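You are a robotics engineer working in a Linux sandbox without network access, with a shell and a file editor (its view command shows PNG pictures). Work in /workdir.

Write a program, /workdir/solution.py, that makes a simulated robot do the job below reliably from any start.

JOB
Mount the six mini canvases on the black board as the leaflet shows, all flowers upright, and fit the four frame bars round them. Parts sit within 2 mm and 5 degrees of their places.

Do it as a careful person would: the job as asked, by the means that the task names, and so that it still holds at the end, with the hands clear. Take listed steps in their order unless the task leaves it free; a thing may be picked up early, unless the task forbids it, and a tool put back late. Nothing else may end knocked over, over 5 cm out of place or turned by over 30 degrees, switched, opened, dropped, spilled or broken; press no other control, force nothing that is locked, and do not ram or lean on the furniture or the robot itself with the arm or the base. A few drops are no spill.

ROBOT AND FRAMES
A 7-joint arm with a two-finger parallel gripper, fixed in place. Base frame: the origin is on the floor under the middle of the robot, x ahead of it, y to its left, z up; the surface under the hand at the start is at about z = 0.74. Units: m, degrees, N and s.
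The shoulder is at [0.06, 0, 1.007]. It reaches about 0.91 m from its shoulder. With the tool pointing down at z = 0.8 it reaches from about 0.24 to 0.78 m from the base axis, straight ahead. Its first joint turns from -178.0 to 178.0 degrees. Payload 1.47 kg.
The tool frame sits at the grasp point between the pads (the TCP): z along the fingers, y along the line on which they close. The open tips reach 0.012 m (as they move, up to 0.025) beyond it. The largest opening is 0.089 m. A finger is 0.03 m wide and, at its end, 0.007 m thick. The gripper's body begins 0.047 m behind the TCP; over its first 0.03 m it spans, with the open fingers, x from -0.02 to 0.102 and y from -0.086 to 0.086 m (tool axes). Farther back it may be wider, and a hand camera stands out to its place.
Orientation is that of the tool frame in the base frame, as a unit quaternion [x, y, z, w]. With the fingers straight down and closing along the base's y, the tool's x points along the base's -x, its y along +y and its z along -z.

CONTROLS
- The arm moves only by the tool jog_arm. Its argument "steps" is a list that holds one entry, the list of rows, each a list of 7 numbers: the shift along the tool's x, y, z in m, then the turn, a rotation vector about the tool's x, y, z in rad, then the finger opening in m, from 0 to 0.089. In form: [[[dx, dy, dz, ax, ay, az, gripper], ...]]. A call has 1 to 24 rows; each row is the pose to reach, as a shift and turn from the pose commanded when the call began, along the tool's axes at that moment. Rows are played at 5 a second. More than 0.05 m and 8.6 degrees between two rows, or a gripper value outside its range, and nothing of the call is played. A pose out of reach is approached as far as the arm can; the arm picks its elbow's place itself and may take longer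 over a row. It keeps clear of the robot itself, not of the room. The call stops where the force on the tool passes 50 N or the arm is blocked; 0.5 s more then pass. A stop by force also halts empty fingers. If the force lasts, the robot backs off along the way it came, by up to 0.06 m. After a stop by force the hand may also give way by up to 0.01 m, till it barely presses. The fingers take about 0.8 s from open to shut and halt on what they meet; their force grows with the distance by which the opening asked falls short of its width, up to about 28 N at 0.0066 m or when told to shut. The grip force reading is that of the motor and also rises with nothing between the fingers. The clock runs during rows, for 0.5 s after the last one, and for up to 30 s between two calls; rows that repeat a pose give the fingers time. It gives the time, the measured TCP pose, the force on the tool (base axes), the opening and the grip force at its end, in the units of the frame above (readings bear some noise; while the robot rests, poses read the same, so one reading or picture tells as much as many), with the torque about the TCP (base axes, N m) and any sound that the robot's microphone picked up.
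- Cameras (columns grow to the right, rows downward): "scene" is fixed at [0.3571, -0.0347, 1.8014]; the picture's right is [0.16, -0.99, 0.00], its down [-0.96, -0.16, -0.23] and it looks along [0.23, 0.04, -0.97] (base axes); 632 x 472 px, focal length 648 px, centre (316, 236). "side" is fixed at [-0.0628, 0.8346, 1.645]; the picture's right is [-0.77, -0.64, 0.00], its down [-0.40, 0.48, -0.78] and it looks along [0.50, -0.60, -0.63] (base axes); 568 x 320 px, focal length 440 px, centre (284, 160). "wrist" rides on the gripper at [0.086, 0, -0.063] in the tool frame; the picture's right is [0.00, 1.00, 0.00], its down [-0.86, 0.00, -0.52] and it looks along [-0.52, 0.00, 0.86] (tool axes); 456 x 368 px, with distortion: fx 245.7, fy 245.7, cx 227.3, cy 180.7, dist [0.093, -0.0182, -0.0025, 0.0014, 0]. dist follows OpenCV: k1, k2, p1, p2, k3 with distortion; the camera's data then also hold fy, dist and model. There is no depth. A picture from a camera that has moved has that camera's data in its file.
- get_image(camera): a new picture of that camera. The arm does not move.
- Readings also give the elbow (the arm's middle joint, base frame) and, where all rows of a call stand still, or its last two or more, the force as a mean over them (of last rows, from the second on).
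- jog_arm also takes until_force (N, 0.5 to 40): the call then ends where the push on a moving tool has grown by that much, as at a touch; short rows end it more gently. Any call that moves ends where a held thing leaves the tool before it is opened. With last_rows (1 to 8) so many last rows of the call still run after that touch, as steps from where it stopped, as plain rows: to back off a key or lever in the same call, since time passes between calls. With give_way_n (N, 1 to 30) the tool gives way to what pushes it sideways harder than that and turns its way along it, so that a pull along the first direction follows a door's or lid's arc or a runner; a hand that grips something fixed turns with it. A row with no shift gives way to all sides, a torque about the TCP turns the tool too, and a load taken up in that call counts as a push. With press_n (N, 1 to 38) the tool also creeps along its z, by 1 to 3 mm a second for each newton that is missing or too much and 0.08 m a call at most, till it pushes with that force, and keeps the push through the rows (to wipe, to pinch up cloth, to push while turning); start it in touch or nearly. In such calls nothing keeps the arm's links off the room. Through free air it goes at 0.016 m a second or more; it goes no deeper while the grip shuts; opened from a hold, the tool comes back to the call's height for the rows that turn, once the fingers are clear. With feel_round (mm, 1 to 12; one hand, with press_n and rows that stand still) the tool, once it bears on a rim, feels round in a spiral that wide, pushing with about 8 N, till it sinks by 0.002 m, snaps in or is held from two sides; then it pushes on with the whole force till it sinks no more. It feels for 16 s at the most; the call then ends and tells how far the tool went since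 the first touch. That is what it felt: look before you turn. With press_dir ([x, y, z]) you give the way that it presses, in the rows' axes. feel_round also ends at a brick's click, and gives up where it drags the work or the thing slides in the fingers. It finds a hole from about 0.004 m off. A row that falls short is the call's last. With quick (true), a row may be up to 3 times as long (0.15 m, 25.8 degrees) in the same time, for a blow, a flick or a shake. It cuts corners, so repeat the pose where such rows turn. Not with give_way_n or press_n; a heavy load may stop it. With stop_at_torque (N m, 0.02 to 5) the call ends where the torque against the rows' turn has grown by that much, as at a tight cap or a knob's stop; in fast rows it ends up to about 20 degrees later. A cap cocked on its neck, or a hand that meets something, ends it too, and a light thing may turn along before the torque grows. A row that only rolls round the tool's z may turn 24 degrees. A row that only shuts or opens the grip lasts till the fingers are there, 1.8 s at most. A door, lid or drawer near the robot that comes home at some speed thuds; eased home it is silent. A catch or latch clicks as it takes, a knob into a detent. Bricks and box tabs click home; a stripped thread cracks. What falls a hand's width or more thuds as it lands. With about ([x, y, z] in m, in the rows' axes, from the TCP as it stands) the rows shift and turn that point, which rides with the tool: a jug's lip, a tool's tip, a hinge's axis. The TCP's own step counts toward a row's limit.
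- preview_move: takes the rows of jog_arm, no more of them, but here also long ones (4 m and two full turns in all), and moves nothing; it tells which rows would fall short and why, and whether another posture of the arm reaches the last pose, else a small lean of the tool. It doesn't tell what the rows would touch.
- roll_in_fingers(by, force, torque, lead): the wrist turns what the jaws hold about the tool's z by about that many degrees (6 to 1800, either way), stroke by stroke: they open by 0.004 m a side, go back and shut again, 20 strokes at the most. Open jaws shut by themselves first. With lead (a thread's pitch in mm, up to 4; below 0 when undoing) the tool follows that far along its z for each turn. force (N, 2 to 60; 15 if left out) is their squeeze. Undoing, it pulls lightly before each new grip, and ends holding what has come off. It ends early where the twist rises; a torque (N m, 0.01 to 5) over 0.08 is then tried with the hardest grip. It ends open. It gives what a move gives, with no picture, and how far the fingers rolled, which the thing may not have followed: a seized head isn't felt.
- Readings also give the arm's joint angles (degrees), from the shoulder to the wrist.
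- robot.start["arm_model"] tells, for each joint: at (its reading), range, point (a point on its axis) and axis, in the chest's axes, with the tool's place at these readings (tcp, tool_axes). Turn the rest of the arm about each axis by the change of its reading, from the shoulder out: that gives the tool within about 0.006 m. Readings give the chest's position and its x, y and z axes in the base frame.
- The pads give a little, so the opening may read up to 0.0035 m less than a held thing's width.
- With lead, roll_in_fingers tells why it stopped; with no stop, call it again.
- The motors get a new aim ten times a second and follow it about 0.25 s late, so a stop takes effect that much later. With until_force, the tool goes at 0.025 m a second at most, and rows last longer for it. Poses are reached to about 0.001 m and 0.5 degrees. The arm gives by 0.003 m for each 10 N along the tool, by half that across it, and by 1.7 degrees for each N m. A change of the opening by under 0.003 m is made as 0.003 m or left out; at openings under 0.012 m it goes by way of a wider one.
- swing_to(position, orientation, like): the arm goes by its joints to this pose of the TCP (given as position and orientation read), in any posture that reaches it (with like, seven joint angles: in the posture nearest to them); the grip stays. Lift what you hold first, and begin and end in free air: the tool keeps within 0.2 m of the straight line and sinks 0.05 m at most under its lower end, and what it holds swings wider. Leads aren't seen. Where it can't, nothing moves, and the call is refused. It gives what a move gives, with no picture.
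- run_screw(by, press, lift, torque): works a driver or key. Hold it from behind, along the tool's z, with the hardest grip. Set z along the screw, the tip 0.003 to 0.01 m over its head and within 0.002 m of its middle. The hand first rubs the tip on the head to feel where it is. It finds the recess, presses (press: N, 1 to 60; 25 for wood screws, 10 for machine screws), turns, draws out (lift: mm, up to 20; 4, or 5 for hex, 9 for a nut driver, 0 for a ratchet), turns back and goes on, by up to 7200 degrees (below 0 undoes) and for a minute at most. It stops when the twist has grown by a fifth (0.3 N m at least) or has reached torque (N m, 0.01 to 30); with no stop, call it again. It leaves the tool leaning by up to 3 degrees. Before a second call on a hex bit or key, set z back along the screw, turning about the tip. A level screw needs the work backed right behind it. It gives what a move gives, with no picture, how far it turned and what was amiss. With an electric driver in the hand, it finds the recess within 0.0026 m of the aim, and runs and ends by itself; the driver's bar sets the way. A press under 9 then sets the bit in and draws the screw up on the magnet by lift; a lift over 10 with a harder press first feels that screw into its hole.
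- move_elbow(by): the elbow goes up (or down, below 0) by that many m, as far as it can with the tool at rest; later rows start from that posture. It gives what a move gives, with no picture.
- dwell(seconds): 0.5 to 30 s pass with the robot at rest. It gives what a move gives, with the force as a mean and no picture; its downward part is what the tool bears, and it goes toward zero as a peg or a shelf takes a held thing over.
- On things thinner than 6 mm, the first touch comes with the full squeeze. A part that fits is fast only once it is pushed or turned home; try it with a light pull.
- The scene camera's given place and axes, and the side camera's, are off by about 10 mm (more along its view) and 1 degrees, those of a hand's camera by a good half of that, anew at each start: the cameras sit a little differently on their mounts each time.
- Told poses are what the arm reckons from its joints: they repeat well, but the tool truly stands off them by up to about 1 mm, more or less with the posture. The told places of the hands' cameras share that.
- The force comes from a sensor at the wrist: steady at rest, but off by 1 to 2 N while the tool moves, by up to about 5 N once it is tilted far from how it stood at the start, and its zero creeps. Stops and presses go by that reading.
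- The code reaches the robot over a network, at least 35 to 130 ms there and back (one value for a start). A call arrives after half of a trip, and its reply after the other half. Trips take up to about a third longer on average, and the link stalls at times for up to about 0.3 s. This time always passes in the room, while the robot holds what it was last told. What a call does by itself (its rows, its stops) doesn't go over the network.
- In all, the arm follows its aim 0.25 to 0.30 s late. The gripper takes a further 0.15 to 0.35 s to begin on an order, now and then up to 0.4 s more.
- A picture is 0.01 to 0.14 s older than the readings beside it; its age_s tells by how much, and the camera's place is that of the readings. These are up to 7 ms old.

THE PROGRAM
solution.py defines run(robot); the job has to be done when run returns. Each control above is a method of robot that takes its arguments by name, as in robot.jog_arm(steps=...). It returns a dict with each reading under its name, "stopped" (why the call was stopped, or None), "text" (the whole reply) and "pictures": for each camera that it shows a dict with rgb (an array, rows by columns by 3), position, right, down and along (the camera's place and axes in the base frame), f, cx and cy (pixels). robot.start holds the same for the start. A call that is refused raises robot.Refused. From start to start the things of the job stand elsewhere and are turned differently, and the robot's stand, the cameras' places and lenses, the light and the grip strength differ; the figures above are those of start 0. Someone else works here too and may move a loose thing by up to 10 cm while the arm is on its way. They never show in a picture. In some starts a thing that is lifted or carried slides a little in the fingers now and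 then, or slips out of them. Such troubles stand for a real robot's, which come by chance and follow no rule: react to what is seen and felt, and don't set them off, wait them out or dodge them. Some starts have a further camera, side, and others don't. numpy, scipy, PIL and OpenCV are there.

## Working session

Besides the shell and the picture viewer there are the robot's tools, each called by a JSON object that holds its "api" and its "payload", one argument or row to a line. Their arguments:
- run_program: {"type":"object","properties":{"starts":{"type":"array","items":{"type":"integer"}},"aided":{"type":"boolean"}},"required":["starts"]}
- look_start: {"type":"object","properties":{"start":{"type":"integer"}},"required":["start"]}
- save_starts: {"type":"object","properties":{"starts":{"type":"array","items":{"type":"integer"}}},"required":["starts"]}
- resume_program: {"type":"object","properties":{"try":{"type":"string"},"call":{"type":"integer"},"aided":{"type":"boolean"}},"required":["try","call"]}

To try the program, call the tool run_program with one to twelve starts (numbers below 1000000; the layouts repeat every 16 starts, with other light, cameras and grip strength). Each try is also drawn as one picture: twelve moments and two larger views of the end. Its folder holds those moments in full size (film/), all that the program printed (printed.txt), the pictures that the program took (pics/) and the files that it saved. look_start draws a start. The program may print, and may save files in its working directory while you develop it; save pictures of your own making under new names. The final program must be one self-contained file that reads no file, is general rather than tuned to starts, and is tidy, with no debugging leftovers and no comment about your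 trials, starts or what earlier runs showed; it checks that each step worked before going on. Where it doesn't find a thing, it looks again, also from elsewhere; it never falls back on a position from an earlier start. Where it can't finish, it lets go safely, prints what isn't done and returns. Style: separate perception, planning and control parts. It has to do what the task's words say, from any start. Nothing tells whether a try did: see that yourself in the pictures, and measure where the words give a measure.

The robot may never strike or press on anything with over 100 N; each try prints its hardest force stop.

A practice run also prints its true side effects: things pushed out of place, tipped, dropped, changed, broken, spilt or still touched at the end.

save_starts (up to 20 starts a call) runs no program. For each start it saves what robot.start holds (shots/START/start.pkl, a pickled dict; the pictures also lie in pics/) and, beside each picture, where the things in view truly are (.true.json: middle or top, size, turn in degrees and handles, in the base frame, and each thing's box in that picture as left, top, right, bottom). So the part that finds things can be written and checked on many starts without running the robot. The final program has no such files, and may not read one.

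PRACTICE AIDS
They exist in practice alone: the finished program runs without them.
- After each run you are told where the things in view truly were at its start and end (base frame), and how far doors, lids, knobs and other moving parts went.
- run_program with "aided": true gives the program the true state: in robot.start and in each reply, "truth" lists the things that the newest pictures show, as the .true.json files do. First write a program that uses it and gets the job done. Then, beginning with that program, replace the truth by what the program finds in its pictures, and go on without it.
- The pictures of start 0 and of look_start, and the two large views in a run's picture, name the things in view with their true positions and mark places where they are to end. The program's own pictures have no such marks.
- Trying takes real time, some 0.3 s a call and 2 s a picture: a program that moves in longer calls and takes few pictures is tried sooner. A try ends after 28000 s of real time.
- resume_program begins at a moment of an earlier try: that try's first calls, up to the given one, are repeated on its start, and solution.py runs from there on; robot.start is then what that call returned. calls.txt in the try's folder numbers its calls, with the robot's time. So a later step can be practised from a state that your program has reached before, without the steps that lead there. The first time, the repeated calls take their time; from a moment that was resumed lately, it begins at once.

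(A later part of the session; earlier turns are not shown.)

```bash
cd /workdir; cat src/60_job.py
```

```text
# ======================================================================================
# The job
# ======================================================================================

FACING_OUT = (0, -10, 0, 110, 0, 30, 0)
USUAL, NEAR, FAR = 0.69, 0.48, 0.82
SURVEY_RADII = (USUAL, NEAR, FAR)
SURVEY_DISTANCE = 0.33
SURVEY_BEARINGS = (-33, -22, -11, 0, 11, 22, 33)
CALIBRATION_VIEWS = ((0, 36), (-80, 24), (-60, -8), (0, -10), (60, -8), (80, 24))
NUDGES = ((0, 0), (0, 0), (0, 1.2), (0, -1.2), (1.2, 0), (-1.2, 0))
MITRE_ROOM = 0.004
MOST_ATTEMPTS = 24


class Job:
    def __init__(self, robot):
        self.arm = Arm(robot)
        self.scene = Scene()
        chest = pose(np.array(robot.start['chest axes']).T, robot.start['chest position'])
        self.planner = Planner(carry(chest, robot.start['arm_model']['point'][1]), self.scene)
        self.held = self.in_tool = self.taken_from = None
        self.overview = []

    # Moving and looking

    def travel(self, goal, opening=None):
        """Takes the hand and its load to a pose in free air."""
        arm = self.arm
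        self.keep_posture()
        load = self.held and Load(self.held.shape, self.in_tool)
        way = self.planner.route(arm.tool, arm.joints[6], goal, arm.opening if opening is None else opening, load)
        try:
            arm.move(*way, goal, opening=opening)
        finally:
            self.note_load()

    def note_load(self):
        if self.held:
            self.held.pose = self.arm.tool @ self.in_tool

    def take_views(self, target, distance, asides=((0, 0, 0),), **options):
        pictures = []
        for aside in asides:
            view = self.planner.view(np.array(target), distance, self.arm.camera.mount, aside, **options)
            if view is not None:
                self.travel(view, None if self.held else WIDE_OPEN)
                pictures.append(self.arm.look())
        return pictures

    def take_pair(self, part, direction):
        """Two close views of a part, apart along a direction; the nearer one first."""
        aside = 0.07 * direction * (1 if direction @ (self.arm.tool - part.pose)[:3, 3] > 0 else -1)
        return self.take_views(part.pose[:3, 3], 0.24 if is_bar(part.kind) else 0.19, [aside, -aside])

    def take_overview(self, radius):
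        bearings = sorted(SURVEY_BEARINGS, reverse=bearing(self.arm.tool[:3, 3]) > 0)
        pictures = [picture for angle in bearings for picture in self.take_views(
            carry(turn('z', angle), (radius, 0, self.scene.table)), SURVEY_DISTANCE)]
        self.overview = (self.overview + pictures)[-2 * len(bearings):]
        return pictures

    def lookout(self):
        return shift(0.5, 0, self.scene.table + 0.27) @ down(0, 38)

    def keep_posture(self):
        """Swings the empty hand back to the lookout if the arm's joints have wandered towards their limits."""
        arm = self.arm
        if not self.held and (np.abs(arm.joints[[0, 2, 4]]).max() > 100 or arm.joints[5] < 0):
            arm.follow([shift(z=max(self.scene.table + 0.16 - arm.tool[2, 3], 0.0)) @ arm.tool])
            arm.follow(self.planner.route(arm.tool, arm.joints[6], self.lookout(), arm.opening))
            self.face_out()

    def face_out(self):
        """Swings the hand to the lookout, its camera outwards; if no way is found, the posture stays."""
        for _ in range(3):
            with contextlib.suppress(Trouble):
                self.arm.swing(self.lookout(), FACING_OUT)
                return
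        self.arm.follow(self.planner.route(self.arm.tool, self.arm.joints[6], self.lookout(), self.arm.opening))

    def prepare(self):
        """Turns the hand's camera outwards, finds the leaflet and the board, and calibrates the camera."""
        arm, scene = self.arm, self.scene
        self.face_out()
        pictures = [arm.look()]
        for attempt in range(5):
            board = sight_board(pictures, scene.table)
            scene.place_leaflet(find_leaflet(pictures, scene.table))
            if board is not None and self.calibrate(board):
                return
            pictures = self.take_overview(SURVEY_RADII[attempt % 2])
        raise Trouble('the camera could not be calibrated on the board')

    def calibrate(self, board):
        scene, camera = self.scene, self.arm.camera
        pictures, sightings = [], []
        for yaw, pitch in CALIBRATION_VIEWS:
            for picture in self.take_views(board[:3, 3], 0.24, yaw=yaw, pitch=pitch):
                seen = find_board([picture], BARE_BOARD, scene.table, FREE, like=heading(board)).pose
                if seen is not None:
                    board = seen
                    pictures.append(picture)
                    sightings.append(invert(picture.eye) @ seen)
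        if len(pictures) < 4:
            return False
        mount, board, agrees = calibrate(pictures, sightings)
        if agrees:
            camera.mount, camera.mount_doubt = mount, 0.003
            scene.board = board @ turn('z', 180 * (board[0, 1] < 0))
            scene.table = board[2, 3] - SLAB[2]
        return agrees

    def survey(self, radius=USUAL):
        """Looks over the whole work place."""
        scene = self.scene
        pictures = self.take_overview(radius)
        scene.locate_board(pictures)
        scene.update(pictures)
        scene.place_leaflet(find_leaflet(pictures, scene.table))

    def find_board_again(self):
        """Looks at the board from above, and from farther off if it isn't where it was."""
        middle = self.scene.board[:3, 3]
        for distance, aside in ((0.28, (0, 0, 0)), (0.36, (0, 0.08, 0)), (0.36, (-0.08, -0.08, 0))):
            pictures = self.take_views(middle, distance, [aside])
            self.note_load()
            if pictures and self.scene.locate_board(pictures):
                return pictures
        raise Trouble('the board is not to be seen')

    def inspect(self, kind):
        """Finds a loose part of a kind and measures it from close by; gives it and the pictures."""
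        scene = self.scene
        for attempt in range(6):
            if not scene.loose(kind):
                self.survey(SURVEY_RADII[attempt % 3])
            doubtful = [bar for bar in scene.loose() if is_bar(kind) and is_bar(bar.kind)]
            if scene.loose(kind):
                part = min(scene.loose(kind), key=self.planner.urgency)
            elif doubtful:
                part = doubtful[attempt % len(doubtful)]
            else:
                continue
            part, pictures = self.examine(part)
            if part and part.kind == kind:
                return part, pictures
        raise Trouble(f'the {part_name(kind)} was not found')

    def examine(self, part):
        """Looks at a part from two sides, or four if in doubt; gives what lies there now, and the pictures."""
        aim, pictures = level(part.pose), []
        for axis in (1, 0):
            pictures += self.take_pair(part, aim[:3, axis])
            if not pictures:
                raise Trouble(f'the {part_name(part.kind)} is out of reach')
            self.scene.update(pictures, part)
            near = [other for other in self.scene.loose() if apart(other.pose, aim)[0] < 0.03
                    and (other.kind == part.kind or is_bar(other.kind) and is_bar(part.kind))]
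            if not near:
                return None, pictures
            part = min(near, key=lambda other: apart(other.pose, aim)[0])
            if part.support >= SURE and len(pictures) > 1:
                break
        return part, pictures

    # Handling

    def pick(self, part, grasp, pictures):
        self.close_on(part, grasp, pictures)
        self.held, self.in_tool, self.taken_from = part, invert(self.arm.tool) @ part.pose, part.pose
        self.arm.move(shift(z=0.02) @ self.arm.tool, pace=0.01)

    def close_on(self, part, grasp, pictures):
        """Checks from just above that the part is still there, feels its way down and grips it."""
        arm = self.arm
        self.travel(part.raised(HOVER) @ part.pose @ grasp.hold, grasp.opening)
        picture = arm.look()
        solids = self.scene.things(without=part)[0]
        found = fit(part.shape, part.pose, pictures + [picture], RESTING, solids)
        if rate(part.shape, found.pose, [picture], solids).support < 0.5 or apart(found.pose, part.pose)[0] > 0.004:
            raise Trouble(f'the {part_name(part.kind)} is no longer where it was')
        part.pose = found.pose
        target = part.pose @ grasp.hold
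        arm.move(part.raised(0.026) @ target)
        arm.settle(part.raised(0.026) @ target, 0.0005, 0.3)
        if arm.feel(target, 4):
            arm.bear_down(2)
            if apart(arm.tool, target)[0] > 0.004:
                raise Trouble(f'something is in the way of the fingers at the {part_name(part.kind)}')
        else:
            arm.settle(target, 0.0005, 0.3)
        arm.grip(grasp.width - 0.01 if grasp.width > 0.025 else 0.0)
        if abs(arm.opening - grasp.width) > 0.004:
            raise Trouble(f'the fingers did not close on the {part_name(part.kind)}')

    def check_load(self):
        """Measures how the part sits in the fingers; gives the picture."""
        part, picture = self.held, self.arm.look()
        self.note_load()
        found = find_held(part, picture)
        if found.support < 0.5 or not self.arm.holds():
            raise Trouble(f'the {part_name(part.kind)} is not in the fingers as it should be')
        part.pose = found.pose
        if not is_bar(part.kind):
            part.pose = right_way_round(part, [picture], NO_SOLIDS)
        self.in_tool = invert(picture.tool) @ part.pose
        return picture

    def release(self, play=LET_GO):
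        """Eases the push, opens the fingers a little and takes them straight up."""
        arm = self.arm
        self.note_load()
        arm.play([shift(z=0.0015) @ arm.tool] * 4, arm.opening + 2 * play)
        self.held = None
        arm.move(shift(z=0.025) @ arm.tool, pace=0.008)

    def seating_pose(self, seat):
        return self.scene.board @ seat @ invert(self.in_tool)

    def hovering_pose(self, seat, height):
        """The tool's pose with its load over a seat; a bar stands off outwards, clear of its neighbours' mitres."""
        return shift(z=height) @ self.seating_pose(seat @ shift(y=MITRE_ROOM * is_bar(self.held.kind)))

    def align(self, seat, height):
        """Brings the held part over its seat, by pictures that show both."""
        arm = self.arm
        for _ in range(5):
            if not self.planner.can_seat(self.seating_pose(seat), arm.opening, self.held):
                raise Trouble(f'the {part_name(self.held.kind)} cannot be put in its place as it is held')
            hover = self.hovering_pose(seat, height)
            if not is_near(arm.tool, hover, 0.035, 25):
                self.travel(self.hovering_pose(seat, max(height, 0.04)))
            else:
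                arm.move(hover, hover, pace=0.01)
            if not self.scene.track_board([self.check_load()]):
                self.find_board_again()
            elif is_near(arm.tool, self.hovering_pose(seat, height), 0.003, 2.0):
                return
        raise Trouble(f'the {part_name(self.held.kind)} did not come to rest over its place')

    def insert(self, seat):
        """Lowers the held part onto its block or dowels; where it meets their top, it tries close by."""
        arm, part = self.arm, self.held
        self.align(seat, 0.04)
        for nudge in NUDGES:
            self.align(seat, 0.014)
            goal = shift(*self.scene.board[:3, :2] @ nudge / 1000) @ self.seating_pose(seat)
            arm.move(shift(z=0.013) @ goal, pace=0.002)
            arm.settle(shift(z=0.013) @ goal)
            arm.feel(shift(z=-0.002) @ goal, 5, pace=0.002)
            arm.bear_down(4)
            if arm.tool[2, 3] < goal[2, 3] + 0.003 and arm.holds():
                break
            arm.move(shift(z=goal[2, 3] + 0.014 - arm.tool[2, 3]) @ arm.tool, pace=0.005)
        else:
            raise Trouble(f'the {part_name(part.kind)} does not go home')
        self.release()
        arm.move(shift(z=0.035) @ arm.tool, shift(z=0.035) @ arm.tool, opening=WIDE_OPEN)
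        pictures = [arm.look()]
        part.pose = self.scene.board @ seat
        if not (self.scene.track_board(pictures) and self.scene.confirm(part, pictures)):
            raise Trouble(f'the {part_name(part.kind)} does not seem to sit in its place')

    def set_down(self, place):
        goal = place @ invert(self.in_tool)
        self.travel(shift(z=0.03) @ goal)
        self.let_down(0.05)

    def let_down(self, depth):
        """Lowers the load until it rests on something, and lets go."""
        if self.arm.feel(shift(z=-depth) @ self.arm.tool, 3):
            self.arm.bear_down(2)
        self.release(0.004)

    def free_hand(self):
        """Puts down whatever the hand holds and takes the hand up, clear of the work."""
        arm = self.arm
        arm.grip(arm.asked)
        self.note_load()
        with contextlib.suppress(Trouble):
            if self.held and arm.holds():
                arm.move(shift(z=0.02) @ arm.tool, pace=0.01)
                self.set_down(self.planner.free_place(self.held, self.overview, invert(self.in_tool), self.taken_from))
        with contextlib.suppress(Trouble):
            if self.held and arm.holds():
                self.let_down(arm.tool[2, 3] - self.scene.table)
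        if self.held:
            self.held.pose = shift(z=self.scene.table + 0.015 - self.held.pose[2, 3]) @ self.held.pose
            self.held = None
        if arm.holds():
            arm.grip(arm.opening + 0.005)
        arm.follow([shift(z=max(self.scene.table + 0.11 - arm.tool[2, 3], 0.0)) @ arm.tool], pace=0.02)

    # The steps

    def mount(self, kind):
        """Takes one step towards having a part of a kind in its place."""
        scene, planner = self.scene, self.planner
        part, pictures = self.inspect(kind)
        if scene.is_on_board(part) and scene.track_board(pictures) and scene.confirm(part, pictures):
            return
        if not part.is_upright:
            self.topple(part, pictures)
            return
        seats = scene.free_seats(kind)
        places = [scene.board @ seat for seat in seats]
        grasp, index = planner.transfer(part, places)
        if grasp:
            self.pick(part, grasp, pictures)
            self.insert(seats[index])
        elif not is_bar(kind) and is_near(places[0], part.pose, 0.02, 25) and planner.is_vacant(part, places[0]):
            self.push(part, planner.slide_home(part, places[0]))
        else:
            self.make_room(part, pictures, places)

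    def make_room(self, part, pictures, places=()):
        """Removes what keeps a part from being taken to one of the places."""
        scene, planner = self.scene, self.planner
        if places and not any(planner.is_within_reach(part.kind, place) for place in places):
            self.pull_board()
            return
        blockers = min((planner.in_the_way(part, place, 0.015) for place in places), key=len, default=[])
        neighbours = sorted((other for other in scene.loose() if other is not part and other.distance(part) < 0.02),
                            key=part.distance)
        self.take_overview(NEAR)
        for other in blockers + [part] + neighbours:
            if other in scene.parts and planner.transfer(other, planner.free_places(other, self.overview))[0]:
                other, pictures = self.examine(other)
                if other:
                    self.park(other, pictures)
                return
        self.push(part, part in scene.parts and planner.drag(part))

    def push(self, part, plan):
        """Presses lightly on a part with the shut fingers, and slides it as planned."""
        arm = self.arm
        if not plan:
            raise Trouble(f'the {part_name(part.kind)} cannot be taken as it lies')
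        tool, slide = plan
        self.travel(shift(z=0.02) @ tool, 0.0)
        arm.settle(shift(z=0.01) @ tool, 0.0005, 0.3)
        if not arm.feel(shift(z=-0.006) @ tool, 2, pace=0.002):
            raise Trouble(f'the {part_name(part.kind)} is no longer where it was')
        arm.bear_down(3, between(arm.tool, slide @ arm.tool, 0.003, 1.0))
        part.pose = slide @ part.pose
        arm.move(shift(z=0.03) @ arm.tool, pace=0.01)

    def park(self, part, pictures):
        places = self.planner.free_places(part, self.overview)
        grasp, index = self.planner.transfer(part, places)
        if grasp is None:
            raise Trouble(f'the {part_name(part.kind)} cannot be moved aside')
        self.pick(part, grasp, pictures)
        self.set_down(places[index])

    def pull_board(self):
        """Slides the board a little nearer, holding it by a mounted canvas."""
        scene, arm = self.scene, self.arm
        pictures = self.find_board_again()
        slide = self.planner.board_pull()
        handles = [part for part in scene.fitted() if slide is not None and not is_bar(part.kind)]
        for part in sorted(handles, key=lambda canvas: apart(canvas.pose, scene.board)[0]):
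            grasp, _ = self.planner.transfer(part, [part.pose])
            if grasp:
                self.close_on(part, grasp, pictures)
                arm.move(slide @ arm.tool, slide @ arm.tool, pace=0.003)
                self.release()
                scene.move_board(slide @ scene.board)
                self.find_board_again()
                return
        raise Trouble('a place on the board is out of reach')

    def look_for_holes(self, bar):
        """Looks at a lying bar's far side, or else its near side, for the dowel holes; says whether it saw one."""
        middle, solids = bar.pose[:3, 3], self.scene.things(without=bar)[0]
        yaw = wrap(2 * (bearing(bar.pose[:3, 2]) - bearing(middle))) / 2
        for pitch, back in ((-15, 0.0), (40, 0.07)):
            aside = carry(turn('z', bearing(middle) + yaw), (-back, 0, 0))
            pictures = self.take_views(middle, 0.17, [aside], yaw=yaw, pitch=pitch)
            if any(darkness is not None for darkness in hole_darkness(bar, pictures, solids)):
                bar.pose = right_way_round(bar, pictures, solids)
                return True
        return False

    def topple(self, part, pictures):
        """Tips a part over: it is leant on one edge, past its balance, and let go.

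        A bar's gripped end hangs over the edge of a mat for that, which leaves the lower finger room.
        """
        scene, arm = self.scene, self.arm
        if is_bar(part.kind):
            pivots = [edge @ shift(0.028) for edge in find_mat_edges(self.take_overview(USUAL - 0.07), scene.table)]
            plan = (lean(part.pose) > 135 or self.look_for_holes(part)) and self.planner.topple(part, pivots)
        else:
            pivots = self.planner.free_spots((0.07, 0.13), self.take_overview(NEAR), scene.things(part)[0])
            own_spot = [shift(*part.pose[:2, 3], part.wire[:, 2].min()) @ turn('z', yaw) for yaw in (0, 45, 90, 135)]
            plan = self.planner.topple(part, pivots) or self.planner.topple(part, own_spot)
        if not plan:
            self.make_room(part, pictures)
            return
        grasp, leaning, fallen = plan
        self.pick(part, grasp, pictures)
        goal = leaning @ invert(self.in_tool)
        self.travel(shift(z=0.02) @ goal)
        arm.settle(shift(z=0.01) @ goal, 0.0005, 0.3)
        arm.feel(shift(z=-0.004) @ goal, 3, pace=0.002)
        arm.bear_down(2.5)
        arm.grip(arm.opening + 0.004)
        self.held, part.pose = None, fallen
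        arm.move(arm.tool @ shift(z=-0.03), pace=0.003)
        arm.move(shift(z=0.04) @ arm.tool, pace=0.01)

    def check_board(self):
        """Measures every part on the board once more; says whether all of them sit in their places."""
        scene = self.scene
        self.find_board_again()
        pictures = self.take_views(scene.board[:3, 3], 0.26, [(0, 0.07, 0), (-0.07, 0, 0), (0, -0.07, 0)])
        return scene.track_board(pictures) and all([
            scene.confirm(part, pictures) or scene.confirm(part, self.take_pair(part, part.pose[:3, 1]))
            for part in scene.fitted()])

    def complete(self, kinds):
        """Mounts these kinds of parts in their order, until a last look shows all of them in their places."""
        attempts = collections.Counter()
        while True:
            kind = next((kind for kind in kinds if self.scene.free_seats(kind)), None)
            stage = (kind, len(self.scene.fitted()))
            if attempts[stage] == MOST_ATTEMPTS:
                raise Trouble('the attempts are used up')
            self.planner.variety = 1.5 * min(attempts[stage], 8)
            attempts[stage] += 1
            try:
                if kind is not None:
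                    self.mount(kind)
                elif self.check_board():
                    return
            except Trouble as trouble:
                print(f'Trying again: {trouble}.')
                self.free_hand()


def run(robot):
    job = Job(robot)
    try:
        job.prepare()
        job.survey()
        job.complete(COLOURS)
        job.complete(KINDS)
        print('Done: the six canvases and the four frame bars sit in their places.')
    except Exception as trouble:
        missing = [part_name(kind) for kind in KINDS for _ in job.scene.free_seats(kind)]
        print(f'Stopped: {trouble}. Not done: {", ".join(missing) or "the last check"}.')
        with contextlib.suppress(Trouble):
            job.free_hand()
```

```bash
cd /workdir; sed -n 1,85p src/40_planning.py; cat src/35_scene.py src/50_control.py
```

```text
# ======================================================================================
# Planning
# ======================================================================================

WRIST_LENGTH, WRIST_OFFSET, ARM_LENGTH = 0.247, 0.076, 0.649
MOST_WINDING = 172.0
CARRY_HEIGHT = 0.065
HOVER = 0.045
LET_GO = 0.0018
PITCHES = (0, 8, -8, 16, -16, 24, -24, 32)

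Grasp = collections.namedtuple('Grasp', 'hold width opening cost')  # hold: the tool's pose in the part's frame
Load = collections.namedtuple('Load', 'shape in_tool')


def winding(tool):
    """About how far the arm's last joint is turned from its middle."""
    return wrap(bearing(tool[:3, 3]) - heading(tool))


def body_points(tool, opening, load):
    """Points on the hand and on what it carries."""
    points = carry(tool, hand_solids(round(opening * 1000))[0])
    return np.vstack([points, carry(tool @ load.in_tool, load.shape.wire)]) if load else points


def grasp_options(part):
    """Ways to take a part from above.

    A bar is best held where the camera sees one of its ends. In tight places the thin finger tips alone go in.
    """
    rest, size = part.rest()
    depths = {min(0.014, 0.006 + 0.3 * size[2]): 0, 0.006: 5}
    for yaw, depth in itertools.product((0, 90, 180, 270), depths):
        length, width = size[1::-1] if yaw % 180 else size[:2]
        if width > 0.075:
            continue
        choices = [(0.0, 0), (0.012, 2), (-0.012, 2)]
        if is_bar(part.kind):
            choices = [(length / 2 - 0.085, 0), (0.045, 1), (0.06, 3), (0.0, 4), (-0.03, 6), (-0.06, 7),
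                       (length / 2 - 0.02, 12), (0.02 - length / 2, 16)]
        for (offset, cost), pitch in itertools.product(choices, PITCHES):
            tips = size[2] / 2 - depth + heel_drop(pitch)
            hold = rest @ turn('z', yaw) @ shift(offset, 0, tips) @ down(0, pitch) @ shift(z=-tip_reach(width))
            yield Grasp(hold, width, None, cost + depths[depth] + (pitch / 11) ** 2 + 2 * (width > 0.06))


def tipping_grasps(part):
    """Ways to take a part for a roll about its x axis that turns it upright, each with the sense of that roll.

    A bar is taken near an end. Whatever lies flat is taken with the hand leaning against the roll: a bar across
    its diagonal, a canvas by the sides of the end that will be uppermost.
    """
    rest, (length, width, height) = part.rest()
    slant, low = (15, 0.0025) if width > height else (0, height - 0.010)
    across = carry(turn('x', -slant), (0, width, height - low))[1]
    for sense in (sense for sense in (1, -1) if sense * rest[2, 1] > -0.5):
        if width > 0.05:
            corner = shift(0, sense * 0.028, 0.002 - height / 2) @ down(-90 * sense, 58)
            yield Grasp(rest @ corner @ shift(PAD_WIDTH / 2, 0, -tip_reach(length)), length, None, 0), sense
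            continue
        for offset, yaw in itertools.product((0.065, -0.065) if is_bar(part.kind) else (0.0,), (0, 180)):
            tips = shift(offset, sense * width / 2, low - height / 2) @ turn('x', -sense * slant)
            hold = rest @ tips @ shift(y=-sense * across / 2) @ down(yaw) @ shift(z=-tip_reach(across))
            yield Grasp(hold, across, None, 0), sense


def rolled_over(part, sense):
    """A part's poses past its balance and fallen over, in the frame of the edge on which it then leans."""
    rest, (_, width, height) = part.rest()
    rolls, lower = ((108, 180), -1) if width > 0.05 else ((70 if width > height else 42, 90), 1)
    return [turn('x', sense * roll) @ shift(0, sense * width / 2, lower * height / 2) @ invert(rest) for roll in rolls]


class Planner:
    """Chooses views, grasps and routes that are in reach and clear of what the scene holds."""

    def __init__(self, shoulder, scene):
        self.shoulder, self.scene = np.array(shoulder), scene
        self.variety, self.dice = 0.0, np.random.default_rng(0)

    def whim(self):
        """A random cost, so that a step that has failed is next tried in another way."""
        return self.variety * self.dice.random()

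# ======================================================================================
# Perception: keeping track of the scene
# ======================================================================================

def is_shown(part, pictures):
    """Whether nearly all of a part lies within the pictures."""
    return np.any([picture.sees(part.wire) for picture in pictures], 0).mean() > 0.9


def is_home(part, place):
    """Whether a measured part is as near to its place as pictures can tell; one that is hung up stands higher."""
    offset = invert(place) @ part.pose
    rise = (carry(offset, part.shape.wire * 0.75) - part.shape.wire * 0.75)[:, 2].max()
    return rise < 0.0038 and np.linalg.norm(offset[:2, 3]) < 0.003 and apart(place, part.pose)[1] < 4.5


class Scene:
    """What the pictures have shown so far."""

    def __init__(self):
        self.table = TABLE_GUESS
        self.board = None
        self.leaflet = None
        self.parts = []

    def loose(self, kind=None):
        return [part for part in self.parts if part.seat is None and kind in (None, part.kind)]

    def fitted(self, kind=None):
        return [part for part in self.parts if part.seat is not None and kind in (None, part.kind)]

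    def bars(self):
        return [part for part in self.parts if is_bar(part.kind)]

    def free_seats(self, kind):
        return [seat for seat in SEATS[kind] if all(part.seat is not seat for part in self.fitted(kind))]

    def things(self, without=None):
        """The faces of the board and the parts, and points along their edges."""
        shapes = [part.shape.placed(part.pose) for part in self.parts if part is not without]
        shapes += [] if self.board is None else [BARE_BOARD.placed(self.board)]
        return (np.concatenate([NO_SOLIDS] + [shape.planes for shape in shapes]),
                np.vstack([np.zeros((0, 3))] + [shape.wire for shape in shapes]))

    def loose_solids(self):
        return np.concatenate([NO_SOLIDS] + [part.planes for part in self.loose()])

    def board_shape(self):
        """The board with what is fitted to it, less the parts' lower edges, which lie in shadow."""
        shapes = [part.shape.placed(invert(self.board) @ part.pose, 0.6) for part in self.fitted()]
        for shape in shapes:
            shape.weights[shape.points[:, :, 2].max(1) < 0.006] = 0.0
        return Shape.join([BARE_BOARD] + shapes)

    def move_board(self, place):
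        for part in self.fitted():
            part.pose = place @ invert(self.board) @ part.pose
        self.board = place

    def track_board(self, pictures):
        """Follows the board over a few millimetres; says whether it is still there."""
        start = shift(z=self.table + SLAB[2] - self.board[2, 3]) @ level(self.board)
        found = track(self.board_shape(), start, pictures, ON_TABLE, self.loose_solids(),
                      steps_of(range(-10, 11, 2), range(-10, 11, 2), yaw=range(-4, 5)))
        if found.support > 0.65:
            self.move_board(found.pose)
        return found.support > 0.65

    def locate_board(self, pictures):
        """Looks for the board anywhere in the pictures; says whether it was found."""
        if not self.track_board(pictures):
            found = find_board(pictures, self.board_shape(), self.table, ON_TABLE, self.loose_solids(),
                               heading(self.board))
            if found.pose is None:
                return False
            self.move_board(found.pose)
        return True

    def update(self, pictures, focus=None):
        """Brings the loose parts up to date: drops those that are gone and looks for those that are missing."""
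        for part in self.loose():
            if is_shown(part, pictures) or part is focus:
                part.pose, _, part.support = fit(part.shape, part.pose, pictures, RESTING, self.things(part)[0])
                if part.support < 0.7 or part is focus:
                    self.parts.remove(part)
        for colour in COLOURS:
            if not any(part.kind == colour for part in self.parts):
                hints = [focus.pose] if focus and focus.kind == colour else []
                canvas = find_canvas(colour, pictures, self.table, self.things()[0], hints)
                self.parts += [canvas] if canvas else []
        solids = self.things()[0]
        fits = identify_bar(focus.pose, pictures, solids) if focus and is_bar(focus.kind) else []
        self.add_bars([entry for entry in fits if entry[1].support >= SURE], pictures)
        if len(self.bars()) < 4:
            self.add_bars(fits + find_bars(pictures, self.table, solids, [bar.pose for bar in self.bars()]), pictures)
        for part in self.loose():
            if is_shown(part, pictures):
                part.pose = right_way_round(part, pictures, self.things(part)[0])

    def add_bars(self, fits, pictures):
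        for kind, found in sorted(fits, key=lambda entry: -entry[1].score):
            bar = Part(kind, found.pose, found.support)
            if (len(self.bars()) < 4 and not any(map(bar.overlaps, self.parts))
                    and is_plausible_bar(kind, found, pictures, self.table, self.things()[0])):
                self.parts.append(bar)

    def place_leaflet(self, foot):
        """Takes note of the leaflet, unless it wasn't seen or would stand where other things lie."""
        if foot is not None:
            if distance_outside(self.things()[1], leaflet_prism(foot).planes[None]).min(initial=1.0) > -0.008:
                self.leaflet = foot

    def is_on_board(self, part):
        return np.all(np.abs(carry(invert(self.board), part.pose[:3, 3])[:2]) < np.array(SLAB[:2]) / 2 + 0.01)

    def confirm(self, part, pictures):
        """Measures a part that lies near a seat, and notes whether it sits right down in that seat."""
        part.seat = None
        for seat in self.free_seats(part.kind):
            place = self.board @ seat
            if apart(place, part.pose)[0] < 0.015:
                solids = self.things(without=part)[0]
                found = find_seated(part, place, pictures, solids)
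                seen = Part(part.kind, found.pose)
                seen.pose = right_way_round(seen, pictures, solids)
                if found.support > 0.55 and is_home(seen, place):
                    offset = invert(place) @ seen.pose
                    part.seat = seat
                    part.pose = place if is_bar(part.kind) else place @ shift(z=-offset[2, 3]) @ level(offset)
        return part.seat is not None


# ======================================================================================
# Control
# ======================================================================================

class Trouble(Exception):
    """A step that didn't work out."""


class Arm:
    """Moves the tool to poses in the base frame, and takes wrist pictures."""

    MOST_ROWS = 24

    def __init__(self, robot):
        self.robot = robot
        self.camera = None
        self.asked = WIDE_OPEN
        self.read(robot.start)

    def read(self, reply):
        self.tool = pose(Rotation.from_quat(reply['orientation']).as_matrix(), reply['position'])
        self.opening = reply['gripper_width']
        self.joints = np.array(reply['joint angles'])
        self.stopped = reply.get('stopped')

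    def call(self, control, **arguments):
        try:
            return control(**arguments)
        except self.robot.Refused as refusal:
            raise Trouble(f'the robot refused a call ({refusal})') from refusal

    def play(self, places, opening=None, **options):
        """One call through the given poses."""
        self.asked = self.asked if opening is None else float(np.clip(opening, 0.0, WIDE_OPEN))
        rows = [[*map(float, untwist(invert(self.tool) @ place)), self.asked] for place in places]
        self.read(self.call(self.robot.jog_arm, steps=[rows], **options))

    def follow(self, waypoints, opening=None, pace=0.04, **options):
        """Goes along straight lines through the waypoints; says whether it got there without a stop."""
        waypoints = list(waypoints)
        while waypoints:
            places = [place for start, end in zip([self.tool] + waypoints, waypoints)
                      for place in between(start, end, pace, 7.5)]
            count = 1
            while count < min(len(places), self.MOST_ROWS) and apart(self.tool, places[count])[1] < 150:
                count += 1
            self.play(places[:count], opening, **options)
            if self.stopped or not is_near(self.tool, places[count - 1], 0.006, 4):
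                return False
            waypoints = places[count:]
        return True

    def move(self, *waypoints, **options):
        if not self.follow(waypoints, **options):
            raise Trouble(f'a move ended early ({(self.stopped or "out of reach").split(";")[0]})')

    def settle(self, target, distance=0.00025, angle=0.15):
        """Corrects small errors until the readings show the target."""
        for _ in range(4):
            if is_near(self.tool, target, distance, angle):
                break
            self.move(target, target)

    def feel(self, target, force, pace=0.003, **options):
        """Goes slowly towards the target; says whether it touched something on the way."""
        self.follow([target], pace=pace, until_force=force, **options)
        return bool(self.stopped)

    def bear_down(self, force, way=()):
        """Creeps straight down until the tool pushes with that force, and keeps it up along a way."""
        self.play([self.tool] * 6 + list(way), press_n=force, press_dir=[*map(float, -self.tool[2, :3])])

    def grip(self, opening):
        self.play([self.tool] * 2, opening)

    def holds(self):
        return self.opening > self.asked + 0.004

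    def swing(self, target, posture):
        quaternion = Rotation.from_matrix(target[:3, :3]).as_quat()
        self.read(self.call(self.robot.swing_to, position=[*map(float, target[:3, 3])],
                            orientation=[*map(float, quaternion)], like=[*map(float, posture)]))

    def look(self):
        shot = self.call(self.robot.get_image, camera='wrist')['pictures']['wrist']
        self.camera = self.camera or Camera(shot, self.tool)
        return Picture(shot, self.camera, self.tool, self.opening)
```

```bash
cd /workdir; cat src/30_detection.py
```

```text
# ======================================================================================
# Perception: finding things
# ======================================================================================

RESTING = spread(20, 20, 8, 8, 8, 20)
ON_TABLE = spread(20, 20, 0.7, 0.15, 0.15, 10)
FREE = spread(30, 30, 16, 2, 2, 10)
BETWEEN_PADS = spread(4, 1, 2, 0.3, 3, 1)
ON_BLOCK = spread(2, 2, 3, 6, 6, 2)
ON_DOWELS = spread(0.7, 1, 3, 0.3, 2, 1)
SURE = 0.86


class Plan:
    """A picture redrawn as seen from straight above, true for things at one height."""

    def __init__(self, picture, height, cell, radius=0.42):
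        eye = picture.eye
        drop = eye[2, 3] - height
        self.cell = cell
        middle = eye[:2, 3] + eye[:2, 2] * drop / max(-eye[2, 2], 0.3)
        steps = np.arange(-1, 1, cell / min(radius, 1.2 * drop)) * min(radius, 1.2 * drop)
        self.points = np.stack(np.broadcast_arrays(middle[0] + steps, middle[1] + steps[:, None], height), -1)
        self.hsv = to_hsv(sample(picture.rgb, picture.pixels(self.points)))
        coarse = self.points[::3, ::3]
        seen = picture.sees(coarse.reshape(-1, 3)).reshape(coarse.shape[:2])
        self.seen = np.kron(seen, np.ones((3, 3), np.float32))[:len(steps), :len(steps)]

    def stamp(self, half_size, yaw, draw):
        """A filter kernel: draw(x, y) gives its values in the frame of a thing turned by yaw."""
        steps = np.arange(-round(half_size / self.cell), round(half_size / self.cell) + 1) * self.cell
        x, y = np.meshgrid(steps, steps)
        c, s = np.cos(np.radians(yaw)), np.sin(np.radians(yaw))
        return draw(c * x + s * y, c * y - s * x).astype(np.float32)

    def search(self, evidence, half_size, yaws, draw, count, least, spacing):
        """The best places for a pattern, as (score, pose); what isn't in sight counts as nothing."""
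        evidence = (evidence * self.seen).astype(np.float32)
        scores = []
        for yaw in yaws:
            kernel = self.stamp(half_size, yaw, draw)
            kernel = np.where(kernel > 0, kernel / kernel[kernel > 0].sum(), kernel / -kernel[kernel < 0].sum())
            scores.append(cv2.filter2D(evidence, -1, kernel, borderType=cv2.BORDER_CONSTANT))
        turned, best = np.argmax(scores, 0), np.max(scores, 0)
        found = []
        while len(found) < count and best.max() > least:
            cell = np.unravel_index(np.argmax(best), best.shape)
            place = shift(*self.points[cell]) @ turn('z', yaws[turned[cell]])
            found.append((best[cell], place))
            best[(np.abs(carry(invert(place), self.points)[..., :2]) < spacing).all(-1)] = -1
        return found


def within(x, y, length, width):
    return (np.abs(x) < length / 2) & (np.abs(y) < width / 2)


def at_height(place, eye, height):
    """A pose slid along the line of sight to another height."""
    ray = place[:3, 3] - eye[:3, 3]
    return shift(*ray * (height - place[2, 3]) / ray[2]) @ place


def paint_share(pictures, points, paint, solids=NO_SOLIDS, least_seen=0.4):
    """How well the points show a paint in the picture that shows it best."""
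    shares = [0.0]
    for picture in pictures:
        seen = picture.sees(points, solids)
        if seen.mean() > least_seen:
            shares.append(likeness(sample(picture.hsv, picture.pixels(points[seen])[None]), paint).mean())
    return max(shares)


def board_pattern(x, y):
    bright = np.any([within(x - cx, y - cy, 0.022, 0.042) for cx, cy in CELLS.values()], 0)
    covered = np.any([within(x - cx, y - cy, 0.052, 0.072) for cx, cy in CELLS.values()], 0)
    around = within(x, y, SLAB[0] + 0.03, SLAB[1] + 0.03) & ~within(x, y, SLAB[0] + 0.008, SLAB[1] + 0.008)
    return 1.0 * (within(x, y, 0.206, 0.180) & ~covered) - bright - 0.6 * around


def find_board(pictures, shape, table, sigma, solids=NO_SOLIDS, like=0.0):
    """The board's pose; of its two like ways round, the one with a heading nearest to `like`."""
    steps = steps_of(range(-8, 9, 2), range(-8, 9, 2), yaw=range(-4, 5))
    levels = int(2 * sigma[2] / 0.01)
    heights = table + SLAB[2] + 0.01 * np.arange(-levels, levels + 1)
    fits = []
    for picture in pictures:
        plan = Plan(picture, table + SLAB[2] + 0.006, 0.003)
        bright = np.percentile(plan.hsv[..., 2][plan.seen > 0], 85)
        dark = ramp(plan.hsv[..., 2] / bright, 0.65, 0.42) * ramp(plan.hsv[..., 1], 0.45, 0.25)
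        for _, place in plan.search(dark, 0.18, np.arange(0, 180, 4), board_pattern, 2, 0.2, (0.04, 0.04)):
            if abs(wrap(heading(place) - like)) > 90:
                place = place @ turn('z', 180)
            sweeps = [sweep(shape, at_height(place, picture.eye, top), steps, [picture], solids) for top in heights]
            places, _ = max(sweeps, key=lambda out: out[1][0])
            fits.append(fit(shape, places[0], [picture], sigma, solids, reaches=(8, 5, 3, 2, 1.5)))
    return best_of(found for found in fits if found.support > 0.55)


def sight_board(pictures, table):
    """Finds the board with the uncalibrated camera, and by its height sets the camera right along its view."""
    board, camera = find_board(pictures, BARE_BOARD, table, FREE).pose, pictures[0].camera
    if board is not None:
        camera.mount = camera.mount @ shift(z=(table + SLAB[2] - board[2, 3]) / pictures[0].eye[2, 2])
    return board


def canvas_pattern(x, y):
    face = within(x, y, 0.046, 0.066) & ~within(x, y, 0.020, 0.034)
    return 1.0 * face - (within(x, y, 0.076, 0.096) & ~within(x, y, 0.060, 0.080))


def blob_pattern(x, y):
    radius = np.hypot(x, y)
    return np.where(radius < 0.05, np.exp(-0.5 * (radius / 0.02) ** 2), -1.0 * (np.abs(radius - 0.07) < 0.008))


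def crest_marks(picture, colour, place, solids):
    """For the +y and the -y half of a canvas's +z face: how white a crest stands out, and how painted its spot is.

    The crest is compared with the paint beyond and beside it, so that glare cancels out. None if out of sight.
    """
    def patch(x, y, width):
        return lattice(x + np.linspace(-0.5, 0.5, 8) * width, y + np.linspace(-0.002, 0.002, 4), [CANVAS[2] / 2])

    patches = np.array([patch(0, 0.016, 0.014), patch(0, 0.026, 0.014), patch(-0.0195, 0.015, 0.003),
                        patch(0.0195, 0.015, 0.003)])
    points = carry(place, np.concatenate([patches, patches * [1, -1, 1]]))
    sight = carry(invert(place), picture.eye[:3, 3])
    if sight[2] < 0.25 * np.linalg.norm(sight) or picture.sees(points.reshape(-1, 3), solids).mean() <= 0.85:
        return None
    pixels = picture.pixels(points)
    white = np.median(sample(picture.rgb, pixels).min(2), 1).reshape(2, 4)
    return white[:, 0] - white[:, 1:].mean(1), likeness(sample(picture.hsv, pixels[::4]), PAINTS[colour]).mean(1)


def canvas_way_round(canvas, pictures, solids):
    """A canvas's pose with y towards its blossom and z out of its picture; its back is painted all over."""
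    for place in sorted((canvas.pose, canvas.pose @ turn('y', 180)), key=lean):
        marks = list(filter(None, (crest_marks(picture, canvas.kind, place, solids) for picture in pictures)))
        if any(painted.min() - crest.max() > 0.25 for crest, painted in marks):
            return place @ turn('y', 180)
        if marks:
            return place @ turn('z', 180 * (sum(crest[0] - crest[1] for crest, _ in marks) < -0.12))
    return canvas.pose


def canvas_starts(colour, pictures, table, tilts):
    """Rough poses for a canvas that lies at one of these gentle tilts."""
    guesses = []
    for picture in pictures:
        plan = Plan(picture, table + MAT + CANVAS[2] - 0.003, 0.002)
        guesses += [(score, place, picture.eye) for score, place in plan.search(
            likeness(plan.hsv, PAINTS[colour]), 0.062, np.arange(0, 180, 10), canvas_pattern, 2, 0.2, (0.02, 0.02))]
    return [at_height(place, eye, table + top) @ tilt @ shift(z=-CANVAS[2] / 2)
            for _, place, eye in sorted(guesses, key=lambda guess: -guess[0])[:3]
            for top in (0.017, 0.029, 0.041) for tilt in tilts]


def steep_canvas_starts(colour, pictures, table):
    """Rough poses for a canvas that leans steeply or stands on an edge."""
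    guesses = []
    for picture in pictures:
        plan = Plan(picture, table + 0.03, 0.002)
        guesses += [(score, place, picture.eye) for score, place in plan.search(
            likeness(plan.hsv, PAINTS[colour]), 0.08, [0], blob_pattern, 1, 0.15, (0.02, 0.02))]
    turns = [turn('z', yaw) @ turn(axis, angle)
             for yaw in range(0, 180, 15) for axis in 'xy' for angle in (-70, -50, 50, 70, 90)]
    return [at_height(place, eye, table + base + np.abs(turned[2, :3]) @ CANVAS / 2) @ turned
            for _, place, eye in sorted(guesses, key=lambda guess: -guess[0])[:2]
            for base in (0.003, 0.014) for turned in turns]


def find_canvas(colour, pictures, table, solids, hints=()):
    """The canvas of one colour, lying flat, leaning on something or standing on an edge; or None."""
    shape, paint = SHAPES[colour], PAINTS[colour]
    face = lattice(np.linspace(-0.022, 0.022, 8), np.linspace(-0.032, 0.032, 10), [CANVAS[2] / 2])
    steps = steps_of(np.arange(-6, 7, 1.5), np.arange(-6, 7, 1.5), (-4, 0, 4), yaw=np.arange(-7.5, 8, 2.5))

    def best_fit(starts, least=0.5):
        fits = [fit(shape, start, pictures, RESTING, solids) for start in starts]
        return best_of(found for found in fits if found.support > least and found.pose[2, 3] > table + 0.003
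                       and paint_share(pictures, carry(found.pose, face), paint, solids) > 0.25)

    def swept(starts, steps):
        sweeps = sorted((sweep(shape, start, steps, pictures, solids) for start in starts), key=lambda out: -out[1][0])
        return distinct([places[0] for places, _ in sweeps], 10)

    best = best_fit(hints)
    for tilts in ([np.eye(4)], [turn(axis, angle) for axis in 'xy' for angle in (-33, -22, -11, 11, 22, 33)]):
        if best.support < SURE:
            best = best_of([best, best_fit(swept(canvas_starts(colour, pictures, table, tilts), steps))])
    if best.support < 0.75:
        steps = steps_of(*[np.arange(-6, 7, 2)] * 3)
        best = best_of([best, best_fit(swept(steep_canvas_starts(colour, pictures, table), steps), 0.7)])
    return None if best.pose is None else Part(colour, best.pose, best.support)


def bar_pattern(x, y):
    return 1.0 * within(x, y, 0.19, 0.012) - (within(x, y, 0.29, 0.05) & ~within(x, y, 0.25, 0.028))


def identify_bar(start, pictures, solids):
    """Fits each kind of bar, mitred either way, along the line of a pose; gives pairs of kind and fit."""
    options = []
    for kind, flip in itertools.product(BAR_LENGTH, (0, 180)):
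        places, evidence = sweep(SHAPES[kind], start @ turn('z', flip), steps_of(np.arange(-45, 46, 1.0)),
                                 pictures, solids, lambda points: np.abs(points[:, 0]) > 0.085)
        options.append((evidence[0], kind, places[0]))
    return [(kind, fit(SHAPES[kind], place, pictures, RESTING, solids, (4, 2, 1.5)))
            for _, kind, place in sorted(options, key=lambda option: -option[0])[:3]]


def bar_fits(line, picture, pictures, table, solids):
    """Fits bars to a streak of wood seen in one picture: standing or lying first, then leaning."""
    fits = []
    steps = steps_of(y=np.arange(-10, 11, 1.25), z=(-4, 0, 4), pitch=range(-12, 13, 4), yaw=np.arange(-3, 3.1, 0.6))
    for rolls in ((0, 90), (22, 45, 68, -22, -45, -68)):
        swept = {}
        for roll, top in itertools.product(rolls, (0.021, 0.033, 0.045, 0.057)):
            rolled = turn('x', roll)
            half = np.abs(rolled[2, 1:3]) @ (BAR_WIDTH, BAR_HEIGHT) / 2
            if top > 2 * half - 0.002:
                start = at_height(line, picture.eye, table + top) @ shift(z=-half) @ rolled
                places, evidence = sweep(SHAPES['short'], start, (steps.reshape(-1, 3) @ rolled[:3, :3]).reshape(-1, 6),
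                                         pictures, solids, lambda points: np.abs(points[:, 0]) < 0.075)
                swept[evidence[0]] = places[0]
        for start in distinct([swept[evidence] for evidence in sorted(swept, reverse=True)], 3):
            start = fit(SHAPES['short'], start, pictures, spread(0.1, 10, 10, 8, 8, 8), solids, (3, 2)).pose
            fits += identify_bar(start, pictures, solids)
            if max(found.support for _, found in fits) >= SURE:
                return fits
        if len(pictures) > 4:
            break
    return fits


def is_plausible_bar(kind, found, pictures, table, solids):
    lowest = carry(found.pose, SHAPES[kind].wire)[:, 2].min()
    upper = found.pose[:3, 3] + np.outer(np.linspace(-0.08, 0.08, 30), found.pose[:3, 0]) + [0, 0, 0.008]
    return (found.support > 0.5 and table - 0.004 < lowest < table + 0.05
            and paint_share(pictures, upper, PAINTS['bar'], solids) > 0.5)


def find_bars(pictures, table, solids, known):
    """Fits bars to the streaks of wood in the pictures, apart from those at the known poses."""
    fits, lines, settled = [], [], list(known)
    for picture in pictures:
        plan = Plan(picture, table + MAT + BAR_HEIGHT - 0.004, 0.0025)
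        wood = likeness(plan.hsv, PAINTS['bar'])
        if (wood * plan.seen).sum() > 100:
            bright = np.percentile(plan.hsv[..., 2][wood * plan.seen > 0.5], 85)
            wood = wood * ramp(plan.hsv[..., 2] / bright, 0.25, 0.8)
            lines += [(score, place, picture) for score, place in
                      plan.search(wood, 0.148, np.arange(0, 180, 3), bar_pattern, 6, 0.3, (0.12, 0.014))]
    for _, line, picture in sorted(lines, key=lambda entry: -entry[0]):
        tips = carry(line, [(-0.05, 0, 0), (0.05, 0, 0)])
        if any((np.abs(carry(invert(place), tips)) < (0.13, 0.014, 0.03)).all() for place in settled):
            continue
        new = bar_fits(line, picture, pictures, table, solids)
        settled += [found.pose for _, found in new if found.support > 0.8]
        fits += new
    return fits


def hole_darkness(bar, pictures, solids):
    """For the bar's -z and +z face: how dark it is at the dowel holes, or None if it wasn't seen."""
    ring = np.array([(0, 0, 0), (-0.009, 0, 0), (0.009, 0, 0)])
    signs = []
    for face in (-1, 1):
        darkness = []
        for picture, end in itertools.product(pictures, (-1, 1)):
            points = carry(bar.pose, ring + (end * HOLE_OFFSET[bar.kind], 0, face * BAR_HEIGHT / 2))
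            sight = picture.eye[:3, 3] - points[0]
            width = face * sight @ bar.pose[:3, 2] * 0.007 * picture.camera.focal[0] / (sight @ sight)
            if width > 3.6 and picture.sees(points, solids).all():
                value = sample(picture.hsv, picture.pixels(points)[None])[0, :, 2]
                darkness.append(1 - value[0] / value[1:].min())
        signs.append(np.mean(darkness) if darkness else None)
    return signs


def right_way_round(part, pictures, solids):
    """Of the two poses in which a part has the same outline, the one that fits its blossom or its holes."""
    if not is_bar(part.kind):
        return canvas_way_round(part, pictures, solids)
    under, over = (0.0 if dark is None else dark - 0.25 for dark in hole_darkness(part, pictures, solids))
    return part.pose @ turn('y', 180 * (over > under))


def find_seated(part, place, pictures, solids):
    """Fits a part at its seat: right down in it, or hung up on one side."""
    sigma, tilts = (ON_DOWELS, {'y': 3}) if is_bar(part.kind) else (ON_BLOCK, {'x': 6, 'y': 9})
    starts = [place] + [place @ shift(z=0.003) @ turn(axis, side * tilts[axis]) for axis in tilts for side in (-1, 1)]
    return best_of(fit(part.shape, start, pictures, sigma, solids, (3, 2, 1.5), place) for start in starts)


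def find_held(part, picture):
    """Fits a part in the fingers, where it may have slid or swung between the pads."""
    in_tool = invert(picture.tool) @ part.pose
    pads = picture.tool @ shift(z=tip_reach(picture.opening) - 0.005)
    shape = part.shape.placed(invert(pads) @ picture.tool @ in_tool)
    steps = steps_of(np.arange(-16, 17, 2), z=np.arange(-4, 13, 2), pitch=np.arange(-21, 22, 3))
    found = track(shape, pads, [picture], BETWEEN_PADS, NO_SOLIDS, steps)
    return found._replace(pose=found.pose @ invert(pads) @ part.pose)


def mat_edge_pattern(x, y):
    return 1.0 * within(x - 0.05, y, 0.094, 0.08) - within(x + 0.03, y, 0.054, 0.08)


def find_mat_edges(pictures, table):
    """Clear stretches along the edges of the mats, as poses on top of them with x pointing inwards."""
    edges = []
    for picture in pictures:
        plan = Plan(picture, table + MAT, 0.004)
        mat = likeness(plan.hsv, PAINTS['mat']) * ramp(plan.hsv[..., 1], 0.45, 0.35)
        bare = likeness(plan.hsv, PAINTS['table'])
        edges += [place for _, place in
                  plan.search(mat - bare, 0.11, np.arange(0, 360, 6), mat_edge_pattern, 16, 1.6, (0.03, 0.025))]
    return edges


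def find_leaflet(pictures, table):
    """The middle of the leaflet's front foot edge (x along it, y towards its back), or None.

    That edge is the longest straight line with bare table before it and white paper behind.
    """
    foot = [np.zeros((0, 2))]
    for picture in pictures:
        plan = Plan(picture, table + 0.002, 0.003)
        seen = plan.seen > 0
        bright = np.percentile(plan.hsv[..., 2][seen], 60)
        paper = seen & (plan.hsv[..., 1] < 0.16) & (plan.hsv[..., 2] > 0.75 * bright)
        paper &= likeness(plan.hsv, PAINTS['mat']) < 0.5
        bare = seen & (likeness(plan.hsv, PAINTS['table']) > 0.5) & ~paper
        foot.append(plan.points[paper & np.roll(bare, 3, 1) & np.roll(bare, 6, 1) & ~np.roll(paper, 2, 1)][:, :2])
    foot = np.vstack(foot)
    best = (0.26, None)
    for yaw in np.arange(-130.0, -50.0, 0.5):
        local = foot @ turn('z', yaw)[:2, :2]
        cells = np.unique(np.round(local / 0.008), axis=0) * 0.008
        for front, count in zip(*np.unique(cells[:, 1], return_counts=True)):
            if count * 0.008 > best[0]:
                middle = np.median(cells[cells[:, 1] == front, 0])
                best = (count * 0.008, turn('z', yaw) @ shift(middle, front, table))
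    return best[1]
```

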